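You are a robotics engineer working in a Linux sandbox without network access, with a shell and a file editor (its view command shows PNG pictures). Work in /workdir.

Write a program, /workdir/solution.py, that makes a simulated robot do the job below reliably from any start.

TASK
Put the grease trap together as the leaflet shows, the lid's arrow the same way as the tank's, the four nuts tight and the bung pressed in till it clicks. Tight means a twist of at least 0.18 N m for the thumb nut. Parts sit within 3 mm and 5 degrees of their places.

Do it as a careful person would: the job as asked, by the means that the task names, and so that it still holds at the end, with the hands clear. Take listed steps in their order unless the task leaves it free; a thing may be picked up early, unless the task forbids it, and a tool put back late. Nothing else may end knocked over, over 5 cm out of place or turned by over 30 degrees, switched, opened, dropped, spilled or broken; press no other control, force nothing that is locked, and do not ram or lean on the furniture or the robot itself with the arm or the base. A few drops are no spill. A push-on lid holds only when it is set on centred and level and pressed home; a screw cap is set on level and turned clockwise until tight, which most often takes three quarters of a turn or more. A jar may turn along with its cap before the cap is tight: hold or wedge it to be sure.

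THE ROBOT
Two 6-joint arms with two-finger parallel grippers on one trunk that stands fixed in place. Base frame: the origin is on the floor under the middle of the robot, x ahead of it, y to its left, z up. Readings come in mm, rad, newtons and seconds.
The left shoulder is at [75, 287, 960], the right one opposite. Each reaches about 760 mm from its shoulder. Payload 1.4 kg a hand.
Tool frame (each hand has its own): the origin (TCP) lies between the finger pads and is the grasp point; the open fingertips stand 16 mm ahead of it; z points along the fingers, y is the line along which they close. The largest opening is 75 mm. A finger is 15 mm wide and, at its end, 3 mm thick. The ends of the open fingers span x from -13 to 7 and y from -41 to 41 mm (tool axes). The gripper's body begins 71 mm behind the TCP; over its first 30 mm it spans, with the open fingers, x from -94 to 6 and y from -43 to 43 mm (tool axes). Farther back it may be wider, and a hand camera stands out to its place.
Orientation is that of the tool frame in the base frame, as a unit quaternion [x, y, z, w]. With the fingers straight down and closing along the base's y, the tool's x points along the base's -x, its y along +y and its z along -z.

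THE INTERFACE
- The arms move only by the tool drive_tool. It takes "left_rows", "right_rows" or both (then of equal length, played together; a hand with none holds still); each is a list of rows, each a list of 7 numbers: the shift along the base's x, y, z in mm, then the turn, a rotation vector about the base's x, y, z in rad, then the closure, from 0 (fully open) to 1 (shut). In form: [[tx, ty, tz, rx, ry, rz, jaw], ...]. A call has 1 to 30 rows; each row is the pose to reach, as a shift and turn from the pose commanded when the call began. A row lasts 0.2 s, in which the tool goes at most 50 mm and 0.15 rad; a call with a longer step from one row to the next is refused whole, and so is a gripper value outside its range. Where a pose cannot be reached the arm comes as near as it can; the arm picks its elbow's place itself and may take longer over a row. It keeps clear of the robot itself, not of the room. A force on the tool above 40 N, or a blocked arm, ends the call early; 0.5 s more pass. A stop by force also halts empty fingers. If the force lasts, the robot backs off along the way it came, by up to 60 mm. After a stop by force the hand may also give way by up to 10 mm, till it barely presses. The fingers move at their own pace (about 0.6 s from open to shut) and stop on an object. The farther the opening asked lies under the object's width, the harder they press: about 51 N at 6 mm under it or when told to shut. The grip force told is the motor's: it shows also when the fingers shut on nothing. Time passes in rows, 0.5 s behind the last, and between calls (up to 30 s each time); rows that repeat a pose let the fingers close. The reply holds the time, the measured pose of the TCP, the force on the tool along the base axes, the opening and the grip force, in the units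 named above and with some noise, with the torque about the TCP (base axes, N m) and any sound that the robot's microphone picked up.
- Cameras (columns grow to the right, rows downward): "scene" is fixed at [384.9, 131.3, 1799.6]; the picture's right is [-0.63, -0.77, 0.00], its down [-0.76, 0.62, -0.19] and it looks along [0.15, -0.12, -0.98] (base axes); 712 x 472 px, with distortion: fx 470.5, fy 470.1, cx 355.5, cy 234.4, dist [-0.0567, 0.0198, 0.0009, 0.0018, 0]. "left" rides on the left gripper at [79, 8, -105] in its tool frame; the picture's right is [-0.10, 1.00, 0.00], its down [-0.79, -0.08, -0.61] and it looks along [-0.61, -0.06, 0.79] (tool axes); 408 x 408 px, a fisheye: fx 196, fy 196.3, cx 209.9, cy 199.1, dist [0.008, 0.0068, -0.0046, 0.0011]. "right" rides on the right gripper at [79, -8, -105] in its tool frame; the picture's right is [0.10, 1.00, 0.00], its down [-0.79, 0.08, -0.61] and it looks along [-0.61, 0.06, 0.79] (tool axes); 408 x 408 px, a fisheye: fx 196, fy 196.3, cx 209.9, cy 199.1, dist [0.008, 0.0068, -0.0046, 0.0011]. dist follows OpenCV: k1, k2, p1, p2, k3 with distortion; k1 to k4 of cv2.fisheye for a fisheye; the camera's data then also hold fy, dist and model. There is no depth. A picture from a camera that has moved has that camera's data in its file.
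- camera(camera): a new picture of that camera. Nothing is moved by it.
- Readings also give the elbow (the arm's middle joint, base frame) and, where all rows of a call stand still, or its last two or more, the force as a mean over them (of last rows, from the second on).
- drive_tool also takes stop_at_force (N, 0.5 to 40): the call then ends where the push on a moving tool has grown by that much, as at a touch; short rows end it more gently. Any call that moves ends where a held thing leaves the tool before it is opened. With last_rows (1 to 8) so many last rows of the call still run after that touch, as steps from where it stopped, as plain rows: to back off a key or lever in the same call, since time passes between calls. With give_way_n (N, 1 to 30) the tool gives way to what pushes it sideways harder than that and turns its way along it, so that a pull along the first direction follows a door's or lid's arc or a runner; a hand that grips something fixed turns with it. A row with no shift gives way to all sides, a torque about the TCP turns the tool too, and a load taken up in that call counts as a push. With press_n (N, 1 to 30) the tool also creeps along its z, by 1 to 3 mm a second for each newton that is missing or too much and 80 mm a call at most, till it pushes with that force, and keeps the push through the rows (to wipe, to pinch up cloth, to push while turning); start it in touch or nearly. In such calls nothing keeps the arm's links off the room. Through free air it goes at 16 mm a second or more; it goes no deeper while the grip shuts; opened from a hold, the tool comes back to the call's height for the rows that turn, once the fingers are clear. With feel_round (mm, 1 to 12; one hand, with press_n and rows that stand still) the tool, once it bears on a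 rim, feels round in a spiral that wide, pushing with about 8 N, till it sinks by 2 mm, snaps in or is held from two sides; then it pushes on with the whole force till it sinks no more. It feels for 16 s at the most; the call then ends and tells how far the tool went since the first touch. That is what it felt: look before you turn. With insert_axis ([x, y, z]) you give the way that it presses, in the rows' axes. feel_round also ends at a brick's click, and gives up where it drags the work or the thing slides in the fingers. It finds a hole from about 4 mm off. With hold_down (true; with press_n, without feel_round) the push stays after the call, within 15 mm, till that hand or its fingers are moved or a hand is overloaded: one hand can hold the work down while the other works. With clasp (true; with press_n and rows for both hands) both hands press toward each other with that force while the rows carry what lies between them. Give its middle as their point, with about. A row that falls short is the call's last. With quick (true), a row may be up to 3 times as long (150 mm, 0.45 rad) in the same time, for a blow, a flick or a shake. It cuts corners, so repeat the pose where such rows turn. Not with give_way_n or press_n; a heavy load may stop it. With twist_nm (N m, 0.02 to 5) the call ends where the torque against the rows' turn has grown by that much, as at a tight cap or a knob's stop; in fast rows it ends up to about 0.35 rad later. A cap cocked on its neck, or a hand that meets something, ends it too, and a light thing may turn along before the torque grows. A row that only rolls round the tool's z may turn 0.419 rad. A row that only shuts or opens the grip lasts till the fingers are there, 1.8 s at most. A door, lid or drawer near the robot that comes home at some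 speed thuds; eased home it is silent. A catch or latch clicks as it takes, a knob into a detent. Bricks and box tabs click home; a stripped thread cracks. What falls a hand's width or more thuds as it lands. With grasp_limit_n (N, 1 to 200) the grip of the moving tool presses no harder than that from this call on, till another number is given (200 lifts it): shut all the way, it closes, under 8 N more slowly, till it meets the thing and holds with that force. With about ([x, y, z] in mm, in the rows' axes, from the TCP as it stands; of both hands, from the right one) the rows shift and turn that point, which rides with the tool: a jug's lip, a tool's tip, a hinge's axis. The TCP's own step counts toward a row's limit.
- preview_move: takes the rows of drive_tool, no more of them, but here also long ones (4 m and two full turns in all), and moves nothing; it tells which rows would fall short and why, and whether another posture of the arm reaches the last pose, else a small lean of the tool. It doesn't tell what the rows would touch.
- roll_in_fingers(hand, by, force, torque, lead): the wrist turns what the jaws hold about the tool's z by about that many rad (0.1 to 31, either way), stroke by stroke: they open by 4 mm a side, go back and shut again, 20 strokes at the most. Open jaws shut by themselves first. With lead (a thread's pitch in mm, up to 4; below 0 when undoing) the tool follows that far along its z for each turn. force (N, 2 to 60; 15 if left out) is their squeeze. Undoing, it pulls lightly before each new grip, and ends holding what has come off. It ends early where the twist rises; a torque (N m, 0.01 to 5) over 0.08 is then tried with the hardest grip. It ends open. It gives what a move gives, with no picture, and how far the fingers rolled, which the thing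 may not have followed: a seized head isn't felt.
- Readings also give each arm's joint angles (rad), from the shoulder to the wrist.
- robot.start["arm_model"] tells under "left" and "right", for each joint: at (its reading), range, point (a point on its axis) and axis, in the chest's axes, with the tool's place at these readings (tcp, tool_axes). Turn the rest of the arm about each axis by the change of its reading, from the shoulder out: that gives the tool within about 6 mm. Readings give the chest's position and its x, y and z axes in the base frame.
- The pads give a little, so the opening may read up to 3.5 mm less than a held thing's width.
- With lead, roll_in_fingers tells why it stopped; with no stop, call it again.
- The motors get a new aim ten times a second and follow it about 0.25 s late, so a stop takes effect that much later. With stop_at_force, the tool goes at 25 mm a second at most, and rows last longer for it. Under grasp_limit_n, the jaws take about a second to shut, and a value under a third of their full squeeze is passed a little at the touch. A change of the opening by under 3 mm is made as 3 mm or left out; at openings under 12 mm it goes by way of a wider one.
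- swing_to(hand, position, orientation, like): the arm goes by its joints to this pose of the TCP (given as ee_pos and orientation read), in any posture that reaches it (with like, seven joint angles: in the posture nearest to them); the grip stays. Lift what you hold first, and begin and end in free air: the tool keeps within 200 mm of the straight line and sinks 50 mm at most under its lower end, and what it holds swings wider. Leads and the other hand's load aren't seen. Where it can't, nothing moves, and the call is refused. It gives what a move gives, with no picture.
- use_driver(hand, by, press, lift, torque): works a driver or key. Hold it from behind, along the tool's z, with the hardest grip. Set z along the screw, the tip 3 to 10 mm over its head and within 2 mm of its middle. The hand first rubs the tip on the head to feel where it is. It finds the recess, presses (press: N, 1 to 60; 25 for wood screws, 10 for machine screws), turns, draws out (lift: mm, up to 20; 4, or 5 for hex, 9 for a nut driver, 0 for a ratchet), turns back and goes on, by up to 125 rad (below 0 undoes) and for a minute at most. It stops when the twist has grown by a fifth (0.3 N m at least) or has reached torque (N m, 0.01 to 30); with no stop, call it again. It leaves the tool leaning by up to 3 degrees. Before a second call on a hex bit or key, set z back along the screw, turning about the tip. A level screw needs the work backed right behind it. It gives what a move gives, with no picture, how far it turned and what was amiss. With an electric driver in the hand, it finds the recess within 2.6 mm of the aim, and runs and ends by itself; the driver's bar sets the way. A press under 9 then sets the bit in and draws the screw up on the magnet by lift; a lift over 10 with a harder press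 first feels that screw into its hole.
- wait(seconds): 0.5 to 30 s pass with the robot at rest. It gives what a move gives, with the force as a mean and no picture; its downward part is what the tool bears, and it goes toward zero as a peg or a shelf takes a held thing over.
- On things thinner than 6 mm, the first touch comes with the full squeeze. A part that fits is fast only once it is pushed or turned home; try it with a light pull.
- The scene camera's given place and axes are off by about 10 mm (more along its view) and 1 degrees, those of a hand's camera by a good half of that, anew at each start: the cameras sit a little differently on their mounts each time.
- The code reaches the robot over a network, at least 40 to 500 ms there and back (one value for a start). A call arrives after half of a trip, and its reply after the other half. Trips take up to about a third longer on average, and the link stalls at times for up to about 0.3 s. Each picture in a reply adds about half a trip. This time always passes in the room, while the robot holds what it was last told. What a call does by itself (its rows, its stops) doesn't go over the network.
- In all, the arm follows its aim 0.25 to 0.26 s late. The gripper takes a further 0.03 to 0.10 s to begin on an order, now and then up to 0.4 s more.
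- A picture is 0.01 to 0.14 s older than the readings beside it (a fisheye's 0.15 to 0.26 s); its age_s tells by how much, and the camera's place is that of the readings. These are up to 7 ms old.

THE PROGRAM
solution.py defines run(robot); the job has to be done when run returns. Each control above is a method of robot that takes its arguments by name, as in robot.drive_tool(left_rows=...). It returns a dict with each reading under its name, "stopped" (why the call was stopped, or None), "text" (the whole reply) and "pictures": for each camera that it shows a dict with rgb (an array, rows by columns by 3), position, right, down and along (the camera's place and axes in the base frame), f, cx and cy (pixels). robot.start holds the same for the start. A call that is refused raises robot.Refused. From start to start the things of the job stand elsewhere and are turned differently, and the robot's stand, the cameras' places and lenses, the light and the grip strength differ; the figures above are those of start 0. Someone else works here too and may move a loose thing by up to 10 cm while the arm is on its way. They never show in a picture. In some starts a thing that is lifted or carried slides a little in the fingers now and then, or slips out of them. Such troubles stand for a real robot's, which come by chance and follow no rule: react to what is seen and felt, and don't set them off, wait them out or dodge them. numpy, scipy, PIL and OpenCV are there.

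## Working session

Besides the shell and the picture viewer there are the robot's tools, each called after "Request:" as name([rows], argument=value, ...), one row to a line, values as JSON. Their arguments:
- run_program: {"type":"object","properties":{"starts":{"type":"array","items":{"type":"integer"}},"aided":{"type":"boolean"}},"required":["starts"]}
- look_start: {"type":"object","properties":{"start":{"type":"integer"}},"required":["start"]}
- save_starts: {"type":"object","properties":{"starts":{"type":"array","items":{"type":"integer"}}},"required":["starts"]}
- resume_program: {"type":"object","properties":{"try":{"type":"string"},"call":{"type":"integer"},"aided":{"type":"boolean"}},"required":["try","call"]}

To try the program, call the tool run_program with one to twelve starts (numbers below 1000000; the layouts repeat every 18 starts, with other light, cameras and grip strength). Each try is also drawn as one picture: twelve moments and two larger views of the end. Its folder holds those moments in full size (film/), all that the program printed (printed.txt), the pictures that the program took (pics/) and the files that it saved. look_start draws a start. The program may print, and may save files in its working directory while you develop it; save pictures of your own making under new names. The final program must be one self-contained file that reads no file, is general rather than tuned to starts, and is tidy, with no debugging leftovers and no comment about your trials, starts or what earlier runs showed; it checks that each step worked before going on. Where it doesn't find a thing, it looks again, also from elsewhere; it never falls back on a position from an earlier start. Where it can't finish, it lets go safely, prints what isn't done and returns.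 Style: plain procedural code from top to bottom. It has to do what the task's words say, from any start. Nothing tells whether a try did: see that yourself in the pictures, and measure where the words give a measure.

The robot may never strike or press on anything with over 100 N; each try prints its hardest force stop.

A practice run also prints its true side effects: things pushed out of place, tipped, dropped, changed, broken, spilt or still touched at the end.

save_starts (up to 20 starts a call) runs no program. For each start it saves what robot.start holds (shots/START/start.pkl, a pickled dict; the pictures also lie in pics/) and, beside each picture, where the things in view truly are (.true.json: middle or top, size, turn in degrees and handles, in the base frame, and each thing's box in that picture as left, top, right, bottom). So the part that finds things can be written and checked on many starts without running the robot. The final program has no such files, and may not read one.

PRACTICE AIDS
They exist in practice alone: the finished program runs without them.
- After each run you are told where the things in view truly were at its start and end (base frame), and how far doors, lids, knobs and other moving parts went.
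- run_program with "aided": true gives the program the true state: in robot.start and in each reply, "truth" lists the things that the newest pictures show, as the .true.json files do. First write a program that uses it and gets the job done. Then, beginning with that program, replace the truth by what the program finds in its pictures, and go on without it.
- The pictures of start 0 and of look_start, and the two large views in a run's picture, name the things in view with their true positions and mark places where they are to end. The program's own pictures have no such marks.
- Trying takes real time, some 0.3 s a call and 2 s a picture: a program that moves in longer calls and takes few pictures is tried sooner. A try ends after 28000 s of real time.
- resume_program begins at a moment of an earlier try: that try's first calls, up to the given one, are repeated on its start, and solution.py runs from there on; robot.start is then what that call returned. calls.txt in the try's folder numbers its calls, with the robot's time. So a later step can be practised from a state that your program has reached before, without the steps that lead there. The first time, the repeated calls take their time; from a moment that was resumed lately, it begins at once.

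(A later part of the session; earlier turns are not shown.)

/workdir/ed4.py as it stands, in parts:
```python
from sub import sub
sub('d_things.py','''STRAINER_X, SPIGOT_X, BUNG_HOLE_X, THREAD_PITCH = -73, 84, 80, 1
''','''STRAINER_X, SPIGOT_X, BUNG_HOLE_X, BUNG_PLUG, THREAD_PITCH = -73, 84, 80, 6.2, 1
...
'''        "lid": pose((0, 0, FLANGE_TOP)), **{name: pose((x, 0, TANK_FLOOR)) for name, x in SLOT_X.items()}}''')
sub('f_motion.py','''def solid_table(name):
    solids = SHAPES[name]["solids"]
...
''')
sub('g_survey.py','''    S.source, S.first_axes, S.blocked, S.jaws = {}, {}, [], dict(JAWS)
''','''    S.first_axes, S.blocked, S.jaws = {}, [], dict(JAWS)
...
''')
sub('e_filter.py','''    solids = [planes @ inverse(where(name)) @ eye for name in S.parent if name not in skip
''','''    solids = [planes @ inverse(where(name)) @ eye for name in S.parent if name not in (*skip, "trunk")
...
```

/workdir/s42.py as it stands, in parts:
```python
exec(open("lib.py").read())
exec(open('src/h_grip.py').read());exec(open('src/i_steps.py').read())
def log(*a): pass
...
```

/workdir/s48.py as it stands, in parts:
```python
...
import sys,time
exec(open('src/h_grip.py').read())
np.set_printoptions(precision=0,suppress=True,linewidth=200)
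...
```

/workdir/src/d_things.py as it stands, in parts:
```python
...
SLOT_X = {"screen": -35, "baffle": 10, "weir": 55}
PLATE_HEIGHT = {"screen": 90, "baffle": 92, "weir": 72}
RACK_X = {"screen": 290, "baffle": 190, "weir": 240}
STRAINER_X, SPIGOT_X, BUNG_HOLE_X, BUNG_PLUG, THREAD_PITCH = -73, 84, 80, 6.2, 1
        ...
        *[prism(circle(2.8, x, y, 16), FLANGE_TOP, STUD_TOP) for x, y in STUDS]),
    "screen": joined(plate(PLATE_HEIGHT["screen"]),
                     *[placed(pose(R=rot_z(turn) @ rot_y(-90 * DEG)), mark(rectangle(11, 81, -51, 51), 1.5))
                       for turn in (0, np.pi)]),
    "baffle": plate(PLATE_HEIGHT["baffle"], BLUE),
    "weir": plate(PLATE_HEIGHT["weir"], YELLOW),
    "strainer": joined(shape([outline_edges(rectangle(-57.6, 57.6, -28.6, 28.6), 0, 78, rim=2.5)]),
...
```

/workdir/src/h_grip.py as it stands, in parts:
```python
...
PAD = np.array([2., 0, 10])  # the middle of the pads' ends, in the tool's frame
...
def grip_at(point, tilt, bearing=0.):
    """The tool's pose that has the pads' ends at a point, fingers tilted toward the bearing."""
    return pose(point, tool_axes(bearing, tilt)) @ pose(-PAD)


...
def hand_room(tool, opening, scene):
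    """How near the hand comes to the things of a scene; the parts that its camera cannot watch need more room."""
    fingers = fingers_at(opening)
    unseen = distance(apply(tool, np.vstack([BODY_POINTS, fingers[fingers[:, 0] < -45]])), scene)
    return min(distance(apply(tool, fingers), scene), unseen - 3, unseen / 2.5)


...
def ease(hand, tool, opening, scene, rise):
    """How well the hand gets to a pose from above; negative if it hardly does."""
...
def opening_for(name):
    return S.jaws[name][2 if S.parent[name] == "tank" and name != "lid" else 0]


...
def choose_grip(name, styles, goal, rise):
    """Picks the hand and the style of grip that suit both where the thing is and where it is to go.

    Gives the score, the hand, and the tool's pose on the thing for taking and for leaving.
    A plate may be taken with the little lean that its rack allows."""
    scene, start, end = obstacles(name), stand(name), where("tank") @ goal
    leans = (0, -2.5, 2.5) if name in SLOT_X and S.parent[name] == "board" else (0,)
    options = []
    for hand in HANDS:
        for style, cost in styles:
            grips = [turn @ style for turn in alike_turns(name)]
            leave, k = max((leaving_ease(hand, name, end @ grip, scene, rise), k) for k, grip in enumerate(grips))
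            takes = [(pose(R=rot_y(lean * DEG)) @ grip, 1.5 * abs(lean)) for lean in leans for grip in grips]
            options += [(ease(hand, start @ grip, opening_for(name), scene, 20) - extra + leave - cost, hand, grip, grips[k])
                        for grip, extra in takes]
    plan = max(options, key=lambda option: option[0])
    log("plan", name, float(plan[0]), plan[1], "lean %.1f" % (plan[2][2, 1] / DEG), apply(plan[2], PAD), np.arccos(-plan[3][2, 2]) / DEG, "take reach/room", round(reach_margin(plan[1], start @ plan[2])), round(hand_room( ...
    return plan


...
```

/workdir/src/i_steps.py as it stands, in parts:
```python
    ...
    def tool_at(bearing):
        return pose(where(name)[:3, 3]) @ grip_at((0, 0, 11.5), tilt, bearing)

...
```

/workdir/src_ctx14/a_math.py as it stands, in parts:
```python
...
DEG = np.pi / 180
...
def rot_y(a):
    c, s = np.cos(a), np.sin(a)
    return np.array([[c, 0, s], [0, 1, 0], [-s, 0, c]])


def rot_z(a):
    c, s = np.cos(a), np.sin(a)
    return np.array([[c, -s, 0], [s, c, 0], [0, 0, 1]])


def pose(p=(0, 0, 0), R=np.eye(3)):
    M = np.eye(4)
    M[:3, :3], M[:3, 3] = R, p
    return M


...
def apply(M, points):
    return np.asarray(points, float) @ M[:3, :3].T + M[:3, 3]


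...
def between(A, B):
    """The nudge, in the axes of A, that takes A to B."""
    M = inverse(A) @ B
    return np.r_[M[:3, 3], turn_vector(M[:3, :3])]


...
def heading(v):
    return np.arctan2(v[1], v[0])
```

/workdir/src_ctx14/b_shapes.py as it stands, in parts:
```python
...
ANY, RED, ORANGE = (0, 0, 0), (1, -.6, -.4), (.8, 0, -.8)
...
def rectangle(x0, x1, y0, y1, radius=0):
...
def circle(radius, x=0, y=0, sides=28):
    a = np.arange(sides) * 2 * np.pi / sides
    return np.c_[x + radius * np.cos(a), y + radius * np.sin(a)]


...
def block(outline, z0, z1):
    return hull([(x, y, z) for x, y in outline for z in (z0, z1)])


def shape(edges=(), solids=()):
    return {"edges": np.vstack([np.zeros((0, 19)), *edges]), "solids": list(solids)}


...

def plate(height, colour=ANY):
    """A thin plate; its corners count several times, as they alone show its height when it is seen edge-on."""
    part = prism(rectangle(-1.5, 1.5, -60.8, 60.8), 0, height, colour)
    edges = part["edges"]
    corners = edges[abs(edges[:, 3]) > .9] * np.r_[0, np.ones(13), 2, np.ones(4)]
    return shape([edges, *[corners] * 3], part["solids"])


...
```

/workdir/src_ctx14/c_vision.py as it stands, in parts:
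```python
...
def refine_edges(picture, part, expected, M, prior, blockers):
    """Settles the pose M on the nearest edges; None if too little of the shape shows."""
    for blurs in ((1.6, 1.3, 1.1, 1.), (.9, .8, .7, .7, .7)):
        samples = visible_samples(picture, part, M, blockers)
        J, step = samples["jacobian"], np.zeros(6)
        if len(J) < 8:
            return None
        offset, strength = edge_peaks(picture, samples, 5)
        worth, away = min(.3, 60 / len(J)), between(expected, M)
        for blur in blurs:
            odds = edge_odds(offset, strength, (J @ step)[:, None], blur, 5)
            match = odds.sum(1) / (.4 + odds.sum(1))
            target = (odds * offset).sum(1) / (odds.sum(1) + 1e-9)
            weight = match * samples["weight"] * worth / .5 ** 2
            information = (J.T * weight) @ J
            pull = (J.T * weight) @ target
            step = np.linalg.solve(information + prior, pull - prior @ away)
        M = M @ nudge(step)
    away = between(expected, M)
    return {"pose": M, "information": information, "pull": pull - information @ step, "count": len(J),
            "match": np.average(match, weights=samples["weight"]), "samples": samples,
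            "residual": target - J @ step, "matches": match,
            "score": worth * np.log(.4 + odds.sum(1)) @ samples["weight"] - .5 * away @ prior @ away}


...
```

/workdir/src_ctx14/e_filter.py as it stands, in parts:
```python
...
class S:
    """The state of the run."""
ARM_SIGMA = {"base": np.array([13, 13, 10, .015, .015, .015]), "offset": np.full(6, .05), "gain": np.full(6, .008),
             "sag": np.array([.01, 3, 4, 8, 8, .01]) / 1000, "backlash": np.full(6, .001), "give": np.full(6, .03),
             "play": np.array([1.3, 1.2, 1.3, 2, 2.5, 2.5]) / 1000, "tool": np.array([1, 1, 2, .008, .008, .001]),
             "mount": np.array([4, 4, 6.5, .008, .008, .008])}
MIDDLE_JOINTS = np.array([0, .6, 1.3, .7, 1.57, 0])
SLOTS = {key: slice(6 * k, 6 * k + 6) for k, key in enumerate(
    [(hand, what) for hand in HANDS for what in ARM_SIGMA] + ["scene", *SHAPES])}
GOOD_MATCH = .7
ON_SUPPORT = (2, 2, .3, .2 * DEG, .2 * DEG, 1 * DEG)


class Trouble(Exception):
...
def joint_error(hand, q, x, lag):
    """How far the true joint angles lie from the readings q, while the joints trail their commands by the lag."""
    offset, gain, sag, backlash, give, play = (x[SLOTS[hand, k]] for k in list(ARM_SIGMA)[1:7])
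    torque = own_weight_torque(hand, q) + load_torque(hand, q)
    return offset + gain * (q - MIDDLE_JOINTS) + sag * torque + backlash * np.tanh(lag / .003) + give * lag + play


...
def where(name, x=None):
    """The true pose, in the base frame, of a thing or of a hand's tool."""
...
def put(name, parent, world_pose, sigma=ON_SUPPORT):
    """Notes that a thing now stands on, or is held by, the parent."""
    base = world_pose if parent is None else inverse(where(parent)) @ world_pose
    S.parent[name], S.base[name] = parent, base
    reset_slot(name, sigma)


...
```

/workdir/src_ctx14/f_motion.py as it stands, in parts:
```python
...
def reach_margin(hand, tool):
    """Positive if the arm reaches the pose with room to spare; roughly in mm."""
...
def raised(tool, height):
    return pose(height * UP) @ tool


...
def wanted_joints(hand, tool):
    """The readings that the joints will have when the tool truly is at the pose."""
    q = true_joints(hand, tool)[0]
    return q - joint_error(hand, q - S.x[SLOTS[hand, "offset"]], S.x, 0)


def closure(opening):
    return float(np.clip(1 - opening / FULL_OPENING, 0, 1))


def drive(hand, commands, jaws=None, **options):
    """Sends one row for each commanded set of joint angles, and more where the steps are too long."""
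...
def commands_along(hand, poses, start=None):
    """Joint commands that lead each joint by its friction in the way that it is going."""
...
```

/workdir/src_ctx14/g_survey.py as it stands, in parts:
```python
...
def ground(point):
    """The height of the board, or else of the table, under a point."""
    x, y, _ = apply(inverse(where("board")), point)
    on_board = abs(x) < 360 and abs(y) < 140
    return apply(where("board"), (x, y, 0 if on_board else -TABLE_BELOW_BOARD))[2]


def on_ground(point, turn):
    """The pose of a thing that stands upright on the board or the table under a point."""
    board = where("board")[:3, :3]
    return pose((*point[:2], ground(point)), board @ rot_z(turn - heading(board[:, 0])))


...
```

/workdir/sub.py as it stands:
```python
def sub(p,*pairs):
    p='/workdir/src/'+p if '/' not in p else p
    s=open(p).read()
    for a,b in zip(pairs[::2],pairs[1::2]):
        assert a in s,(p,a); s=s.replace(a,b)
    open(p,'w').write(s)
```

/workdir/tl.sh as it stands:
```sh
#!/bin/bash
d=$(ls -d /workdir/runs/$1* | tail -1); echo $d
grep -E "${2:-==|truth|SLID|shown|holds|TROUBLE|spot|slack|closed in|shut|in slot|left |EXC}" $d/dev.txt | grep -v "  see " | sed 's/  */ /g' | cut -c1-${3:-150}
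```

```bash
cd /workdir && ./tl.sh 073; ./tl.sh 073 guess | head -8
```

```text
/workdir/runs/073_start187
[76] truth screen [-13.8 -49.8 150. ] yaw -53.00 tilt 35 | belief [ -1.6 -38.2 163.3] yaw -54.2 tilt 0.4
[76] shown 138 0.59 9.13
[76] SLID [ 0.7 -40.1 -6.1 -34.7 -0.8 1.1]
[76] truth screen [-13.8 -49.8 150. ] yaw -53.00 tilt 35 | belief [-13.5 -46.3 149.2] yaw -52.9 tilt 34.9
[77] holds 55.98 [ 1.9 -65.8 74. ] -5.44 -378.36
[77] spot [154. 35. 0.] 9.43
[80] truth screen [154.7 33.5 62. ] yaw -1.00 tilt 41 | belief [154.1 34.6 61.6] yaw -0.3 tilt 40.8
[82] truth screen [155.4 34.2 41. ] yaw -1.00 tilt 41 | belief [154.5 35.4 40.4] yaw -0.3 tilt 40.9
[84] truth screen [155.4 34.2 26. ] yaw -1.00 tilt 40 | belief [154.2 35.4 25.8] yaw -0.4 tilt 40.8
[85] slack [-27.6 7.3 -21.9 -0.6 2.3 2.4] 34.82 F [ 3. -1.3 -1.7] T [-9. -2. -4.] open 3.00 grip 5.90 lag [ 6.4 -19.9 4. 8.8 15.5 9.8]
[86] slack [ -6.2 7.4 -12. -0.2 2.5 1.9] 11.36 F [-0.3 1.3 1. ] T [-5. 6. 4.] open 3.00 grip 5.50 lag [ 4.1 15.2 -0.7 -9.8 19.1 1.6]
[87] slack [ 0.2 3.7 -3. -0.4 -0.2 1.4] 1.31 F [-1.6 -0.1 4.2] T [-1. 13. -1.] open 3.00 grip 5.60 lag [ -4.2 26. 11.9 -2.8 -24.3 -0.3]
[92] closed in [-0.6 -0.1 -0.4 -0.1 0. -0.7]
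[92] truth screen [153.2 -10.3 0. ] yaw 0.00 tilt 7 | belief [154.3 -9. 0.2] yaw -0.0 tilt 0.0
[93] shut F [-2.3 0.7 0.8] T [-2. 5. 5.] open 2.50 grip 56.10 lag [ -0.8 11.2 -3.7 -10.8 -11.6 -5.9]
[94] TROUBLE screen the screen had shifted in the fingers
[94] == trouble screen t=136 real=43
[103] truth screen [ -2.2 -41.7 164. ] yaw -54.00 tilt 0 | belief [ -1.5 -41.3 164.5] yaw -54.3 tilt 0.3
[103] shown 139 0.77 27.39
[103] shown off [-0.3 0.3 -0.5 -0. -0.2 0.7]
[103] truth screen [ -2.2 -41.7 164. ] yaw -54.00 tilt 0 | belief [ -1.8 -40.5 164. ] yaw -53.6 tilt 0.2
[104] holds 1.56 [ 0.2 -30.3 76.4] -5.43 -0.78
[107] truth screen [-34.2 -5.9 147. ] yaw -1.00 tilt 9 | belief [-34.9 -3.8 147.5] yaw -0.3 tilt 9.5
[109] truth screen [-34.9 -6.6 127. ] yaw -1.00 tilt 9 | belief [-36. -3.7 126.9] yaw -0.1 tilt 9.4
[114] truth screen [-34.2 -5.9 129. ] yaw -1.00 tilt 10 | belief [-34.1 -3.4 129.5] yaw -0.4 tilt 10.0
[120] truth screen [-35.4 -0.2 83. ] yaw 0.00 tilt 0 | belief [-35.9 1.1 82.7] yaw 0.5 tilt 0.6
[120] in slot [ 0. -58.9 64.8 -0.9 61.1 64.6] F [ 0. -0.8 1.2] T [2. 9. 3.] open 2.50 grip 55.80 lag [ 1.7 11.9 11.7 -3.1 -4.5 -0.8]
[122] truth screen [-35.4 -0.2 31. ] yaw 0.00 tilt 1 | belief [-35.4 2.7 30.7] yaw 0.5 tilt 0.9
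[126] truth screen [-34.7 0.5 18. ] yaw 0.00 tilt 0 | belief [-35.2 0.1 20.7] yaw -0.3 tilt 0.1
[126] left True [0.3 2.7 0.1]
[126] == done screen t=193 real=87
[126] EXC Traceback (most recent call last):
 if DEV.get('stop')==what: raise SystemExit
/workdir/runs/073_start187
[76] guess screen [471.1 361.8 984.2] -96.60 134 0.54 0.38
[76] guess screen [460.7 362.7 956.7] -96.77 138 0.59 5.53
[76] guess screen [443.1 364.4 933.1] -96.87 139 0.62 9.00
[76] guess screen [419.7 366.7 915.3] -96.89 139 0.64 13.87
[76] guess screen [392.4 369.4 904.7] -96.82 138 0.61 10.34
[76] guess screen [363.2 372.3 902.1] -96.67 138 0.82 32.49
[76] guess screen [334.5 375.3 907.6] -96.45 131 0.53 2.01
```

```bash
cd /workdir && python3 build.py final && awk 'length>120{print FILENAME":"FNR": "length}' solution.py | wc -l; awk 'length>120{print FNR": "length": "$0}' solution.py | cut -c1-170; python3 chk.py; sed -n 1,72p src/a_math.py
```

```text
11
358: 123:                     shape(solids=[block(rectangle(-360, 360, -140, 140), -12, 0), block(circle(13, 115, -105, 12), 0, 4)]),
546: 121:     camera = [(90 + 16 * np.cos(a), y, -127 + 16 * np.sin(a)) for a in np.arange(4) * 90 * DEG for y in (-20, -7, 7, 20)]
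1153: 121:     for height in {round(ground(centre + (*corner, 0))) for corner in circle(radius, sides=8)} | {round(ground(centre))}:
1318: 125:             options += [(ease(hand, start @ grip, opening_for(name), scene, 20) - extra + leave - cost, hand, grip, grips[k])
1576: 132:     put(name, "board", on_ground(apply(where(hand), PAD) + 21 * unit((poses[3] - poses[2])[:3, 3]), 0), (4, 4, .3, .005, .005, .03))
1645: 123:     """Joint commands that follow the poses and push at a spot with a force (N); one of each for all poses, or for each."""
1658: 121:     poses = [pose(at + shift, rot_z(yaw)) @ pose(-at) @ tool for shift, yaw in zip(shifts, turn * fade * np.sin(.6 * t))]
1734: 121:             options.append((min(ease(hand, M @ grip, 30, {}, 30) for M in (where("tank"), end)) - .1 * tilt, hand, grip))
1875: 125:     styles = [(grip_at((0, 0, z), tilt * DEG), .05 * tilt + .4 * (z - 60)) for tilt in range(0, 56, 5) for z in (60, 66, 72)]
1957: 126:             free = min(reach_margin(hand, tool), reach_margin(hand, raised(tool, 20))) > -2 and hand_room(tool, 40, scene) > 2
2021: 132:         drive(hand, [wanted_joints(hand, tool_at(end))] + commands_along(hand, poses), [closure(40)] * (len(poses) + 1), quick=True)
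unused local z0 /block
unused local z1 /block
unused local z0 /walls
unused local z1 /walls
unused local prior /fit_shape
unused local front /finger_outline
unused local out /finger_outline
unused local opening /gripper_solids
unused local s /gripper_solids
unused local cube /arm_solids
unused local step /spread_points
unused local thick /finger_points
unused local ring /body_points
unused local z /body_points
unused local eye /blockers
unused local to_board /see_kit
unused local skip /obstacles
unused local turn /arc
unused local step /way_through
unused local points /out_from_under
unused local scene /travel
unused local end /travel
unused local score /board_guesses
unused local flat /edge_layer
unused local inside /edge_layer
unused local picture /scan
unused local scene /scan
unused local points /scan
unused local name /riders
unused local start /choose_grip
unused local style /choose_grip
unused local cost /choose_grip
unused local leave /choose_grip
unused local k /choose_grip
unused local pads /show_plate
unused local shifts /show_plate
unused local picture /check_arrow
unused local inward /rake_out
unused local axes /rake_out
unused local name /guide
unused local spot /guide
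unused local tool /jiggle
unused local drop /fit_plate
unused globals ['run', 'solid_table']
S never set set() S never read set()
lines 2145 longest 132 >125: 3
"""Assembles the grease trap: screen, baffle, weir, strainer, pipe, lid, four thumb nuts, bung.

Lengths are in mm, angles in rad, poses are 4 x 4 matrices.  Every thing is found by fitting the
edges of its known shape to the pictures.  One Kalman filter holds the poses of the things and the
errors of the arms and cameras, so each picture also makes the next move more exact.
"""
from itertools import product

import cv2
import numpy as np
from scipy.ndimage import gaussian_filter1d
from scipy.spatial import ConvexHull
from scipy.spatial.transform import Rotation

DEG = np.pi / 180
UP = np.array([0., 0., 1.])
RANDOM = np.random.default_rng(1)


# ---------------------------------------------------------------- poses

def rot_x(a):
    c, s = np.cos(a), np.sin(a)
    return np.array([[1, 0, 0], [0, c, -s], [0, s, c]])


def rot_y(a):
    c, s = np.cos(a), np.sin(a)
    return np.array([[c, 0, s], [0, 1, 0], [-s, 0, c]])


def rot_z(a):
    c, s = np.cos(a), np.sin(a)
    return np.array([[c, -s, 0], [s, c, 0], [0, 0, 1]])


def pose(p=(0, 0, 0), R=np.eye(3)):
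    M = np.eye(4)
    M[:3, :3], M[:3, 3] = R, p
    return M


def inverse(M):
    return pose(-M[:3, :3].T @ M[:3, 3], M[:3, :3].T)


def apply(M, points):
    return np.asarray(points, float) @ M[:3, :3].T + M[:3, 3]


def nudge(v):
    """The pose that shifts by v[:3] and turns by the rotation vector v[3:]."""
    return pose(v[:3], cv2.Rodrigues(np.array(v[3:6], float))[0])


def turn_vector(R):
    return Rotation.from_matrix(R).as_rotvec()


def between(A, B):
    """The nudge, in the axes of A, that takes A to B."""
    M = inverse(A) @ B
    return np.r_[M[:3, 3], turn_vector(M[:3, :3])]


def unit(v):
    return v / (np.linalg.norm(v, axis=-1, keepdims=True) + 1e-12)


def heading(v):
    return np.arctan2(v[1], v[0])
```

```bash
cd /workdir && grep -n '"samples"\]\|"residual"\]\|"matches"\]\|60\.8\|57, 57, 57\|60, 60, 60\|150, 150, 150\|200, 200, 200\|\.005, \.005' solution.py | cut -c1-150
```

```text
160:    part = prism(rectangle(-1.5, 1.5, -60.8, 60.8), 0, height, colour)
715:        crept = np.linalg.norm(between(S.mount[camera], mount) * (1, 1, 1, 200, 200, 200))
1008:        gone = [np.array([np.linalg.norm(between(end, M) * (1, 1, 1, 150, 150, 150)) for M in across])
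1197:    return best_guess(picture, name, "board", guesses, (3, 3, .7, .005, .005, .04), least, lowest)
1277:            - 15 * sum(np.linalg.norm(between(tool, M) * (1, 1, 1, 60, 60, 60)) < 14 for M in S.blocked))
1361:    shift = np.linalg.norm(between(S.grip, grip) * (1, 1, 1, 57, 57, 57))
1379:            step = between(seen, fit["pose"]) * (1, 1, 1, 60, 60, 60)
1512:    corner = np.array([0, -np.copysign(60.8, swing), 0])
1543:    put(name, "board", on_ground(where(name)[:3, 3], heading(where(name)[:3, 0])), (3, 3, .3, .005, .005, .03))
1576:    put(name, "board", on_ground(apply(where(hand), PAD) + 21 * unit((poses[3] - poses[2])[:3, 3]), 0), (4, 4, .3, .005, .005, .03))
1751:        put("tank", "board", guess, (spread, spread, .5, .005, .005, spread / 120))
1787:        return pose((SLOT_X[name], y, z), rot_x(slant * DEG)) @ pose((0, 60.8, 0))
```

```bash
cd /workdir && python3 - <<'E'
from sub import sub
sub('a_math.py','''def unit(v):''','''def size_of(step, lever=57):
    """A nudge's length in mm, with its turn counted at the end of a lever."""
    return np.linalg.norm(np.r_[step[:3], lever * step[3:]])


def unit(v):''')
sub('b_shapes.py','''def plate(height, colour=ANY):''','''def plate(half, height, colour=ANY):''','rectangle(-1.5, 1.5, -60.8, 60.8)','rectangle(-1.5, 1.5, -half, half)')
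sub('c_vision.py','''            "match": np.average(match, weights=samples["weight"]), "samples": samples,
            "residual": target - J @ step, "matches": match,
''','''            "match": np.average(match, weights=samples["weight"]),
            "samples": samples, "residual": target - J @ step, "matches": match,  #dev
''')
sub('d_things.py','''PLATE_HEIGHT = {"screen": 90, "baffle": 92, "weir": 72}
''','''PLATE_HEIGHT, HALF_PLATE = {"screen": 90, "baffle": 92, "weir": 72}, 60.8
''','plate(PLATE_HEIGHT["screen"])','plate(HALF_PLATE, PLATE_HEIGHT["screen"])','plate(PLATE_HEIGHT["baffle"]','plate(HALF_PLATE, PLATE_HEIGHT["baffle"]','plate(PLATE_HEIGHT["weir"]','plate(HALF_PLATE, PLATE_HEIGHT["weir"]',
'''                    shape(solids=[block(rectangle(-360, 360, -140, 140), -12, 0), block(circle(13, 115, -105, 12), 0, 4)]),
''','''                    shape(solids=[block(rectangle(-360, 360, -140, 140), -12, 0),
                                  block(circle(13, 115, -105, 12), 0, 4)]),
''','''    camera = [(90 + 16 * np.cos(a), y, -127 + 16 * np.sin(a)) for a in np.arange(4) * 90 * DEG for y in (-20, -7, 7, 20)]
''','''    camera = [(x, y, z) for x, z in circle(16, 90, -127, 4) for y in (-20, -7, 7, 20)]
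''')
sub('e_filter.py','''    offset, gain, sag, backlash, give, play = (x[SLOTS[hand, k]] for k in list(ARM_SIGMA)[1:7])
''','''    offset, gain, sag, backlash, give, play = (x[SLOTS[hand, what]] for what in JOINT_ERRORS)
''','''MIDDLE_JOINTS =''','''JOINT_ERRORS = ("offset", "gain", "sag", "backlash", "give", "play")
MIDDLE_JOINTS =''','np.linalg.norm(between(S.mount[camera], mount) * (1, 1, 1, 200, 200, 200))','size_of(between(S.mount[camera], mount), 200)',
'''ON_SUPPORT = (2, 2, .3, .2 * DEG, .2 * DEG, 1 * DEG)
''','''ON_SUPPORT = (2, 2, .3, .2 * DEG, .2 * DEG, 1 * DEG)
SET_DOWN = (3.5, 3.5, .5, .3 * DEG, .3 * DEG, 2 * DEG)
''')
sub('f_motion.py','''        gone = [np.array([np.linalg.norm(between(end, M) * (1, 1, 1, 150, 150, 150)) for M in across])
                for end in (a, b)]
''','''        gone = [np.array([size_of(between(end, M), 150) for M in across]) for end in (a, b)]
''')
sub('g_survey.py','''    for height in {round(ground(centre + (*corner, 0))) for corner in circle(radius, sides=8)} | {round(ground(centre))}:
''','''    for height in {round(ground(centre + (*shift, 0))) for shift in [(0, 0), *circle(radius, sides=8)]}:
''','guesses, (3, 3, .7, .005, .005, .04), least','guesses, SET_DOWN, least')
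sub('h_grip.py','np.linalg.norm(between(tool, M) * (1, 1, 1, 60, 60, 60)) < 14','size_of(between(tool, M)) < 14',
'''            takes = [(pose(R=rot_y(lean * DEG)) @ grip, 1.5 * abs(lean)) for lean in leans for grip in grips]
            options += [(ease(hand, start @ grip, opening_for(name), scene, 20) - extra + leave - cost, hand, grip, grips[k])
                        for grip, extra in takes]
''','''            for lean, grip in product(leans, grips):
                grip = pose(R=rot_y(lean * DEG)) @ grip
                score = ease(hand, start @ grip, opening_for(name), scene, 20) + leave - cost - 1.5 * abs(lean)
                options.append((score, hand, grip, grips[k]))
''','np.linalg.norm(between(S.grip, grip) * (1, 1, 1, 57, 57, 57))','size_of(between(S.grip, grip))',
'''            step = between(seen, fit["pose"]) * (1, 1, 1, 60, 60, 60)
            if step[2] < -1.5 or sigma is swing and np.linalg.norm(step) > 2:
''','''            step = between(seen, fit["pose"])
            if step[2] < -1.5 or sigma is swing and size_of(step) > 2:
''','np.copysign(60.8, swing)','np.copysign(HALF_PLATE, swing)','heading(where(name)[:3, 0])), (3, 3, .3, .005, .005, .03))','heading(where(name)[:3, 0])), SET_DOWN)',
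'''    put(name, "board", on_ground(apply(where(hand), PAD) + 21 * unit((poses[3] - poses[2])[:3, 3]), 0), (4, 4, .3, .005, .005, .03))
''','''    put(name, "board", on_ground(apply(where(hand), PAD) + 21 * unit((poses[3] - poses[2])[:3, 3]), 0), SET_DOWN)
''','''    """Joint commands that follow the poses and push at a spot with a force (N); one of each for all poses, or for each."""''',
'''    """Joint commands that follow the poses and push at a spot with a force (N); both may vary from pose to pose."""''',
'''    poses = [pose(at + shift, rot_z(yaw)) @ pose(-at) @ tool for shift, yaw in zip(shifts, turn * fade * np.sin(.6 * t))]
''','''    yaws = turn * fade * np.sin(.6 * t)
    poses = [pose(at + shift, rot_z(yaw)) @ pose(-at) @ tool for shift, yaw in zip(shifts, yaws)]
''')
sub('i_steps.py','''            options.append((min(ease(hand, M @ grip, 30, {}, 30) for M in (where("tank"), end)) - .1 * tilt, hand, grip))
''','''            score = min(ease(hand, M @ grip, 30, {}, 30) for M in (where("tank"), end))
            options.append((score - .1 * tilt, hand, grip))
''','pose((0, 60.8, 0))','pose((0, HALF_PLATE, 0))',
'''    styles = [(grip_at((0, 0, z), tilt * DEG), .05 * tilt + .4 * (z - 60)) for tilt in range(0, 56, 5) for z in (60, 66, 72)]
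''','''    styles = [(grip_at((0, 0, z), tilt * DEG), .05 * tilt + .4 * (z - 60))
              for tilt in range(0, 56, 5) for z in (60, 66, 72)]
''','''            free = min(reach_margin(hand, tool), reach_margin(hand, raised(tool, 20))) > -2 and hand_room(tool, 40, scene) > 2
''','''            reach = min(reach_margin(hand, tool), reach_margin(hand, raised(tool, 20)))
            free = reach > -2 and hand_room(tool, 40, scene) > 2
''','''        drive(hand, [wanted_joints(hand, tool_at(end))] + commands_along(hand, poses), [closure(40)] * (len(poses) + 1), quick=True)
''','''        commands = [wanted_joints(hand, tool_at(end))] + commands_along(hand, poses)
        drive(hand, commands, [closure(40)] * len(commands), quick=True)
''')
E
python3 build.py final && awk 'length>120{print FNR": "length": "$0}' solution.py | cut -c1-170; python3 build.py dev/full.py
```

```text
(no output)
```

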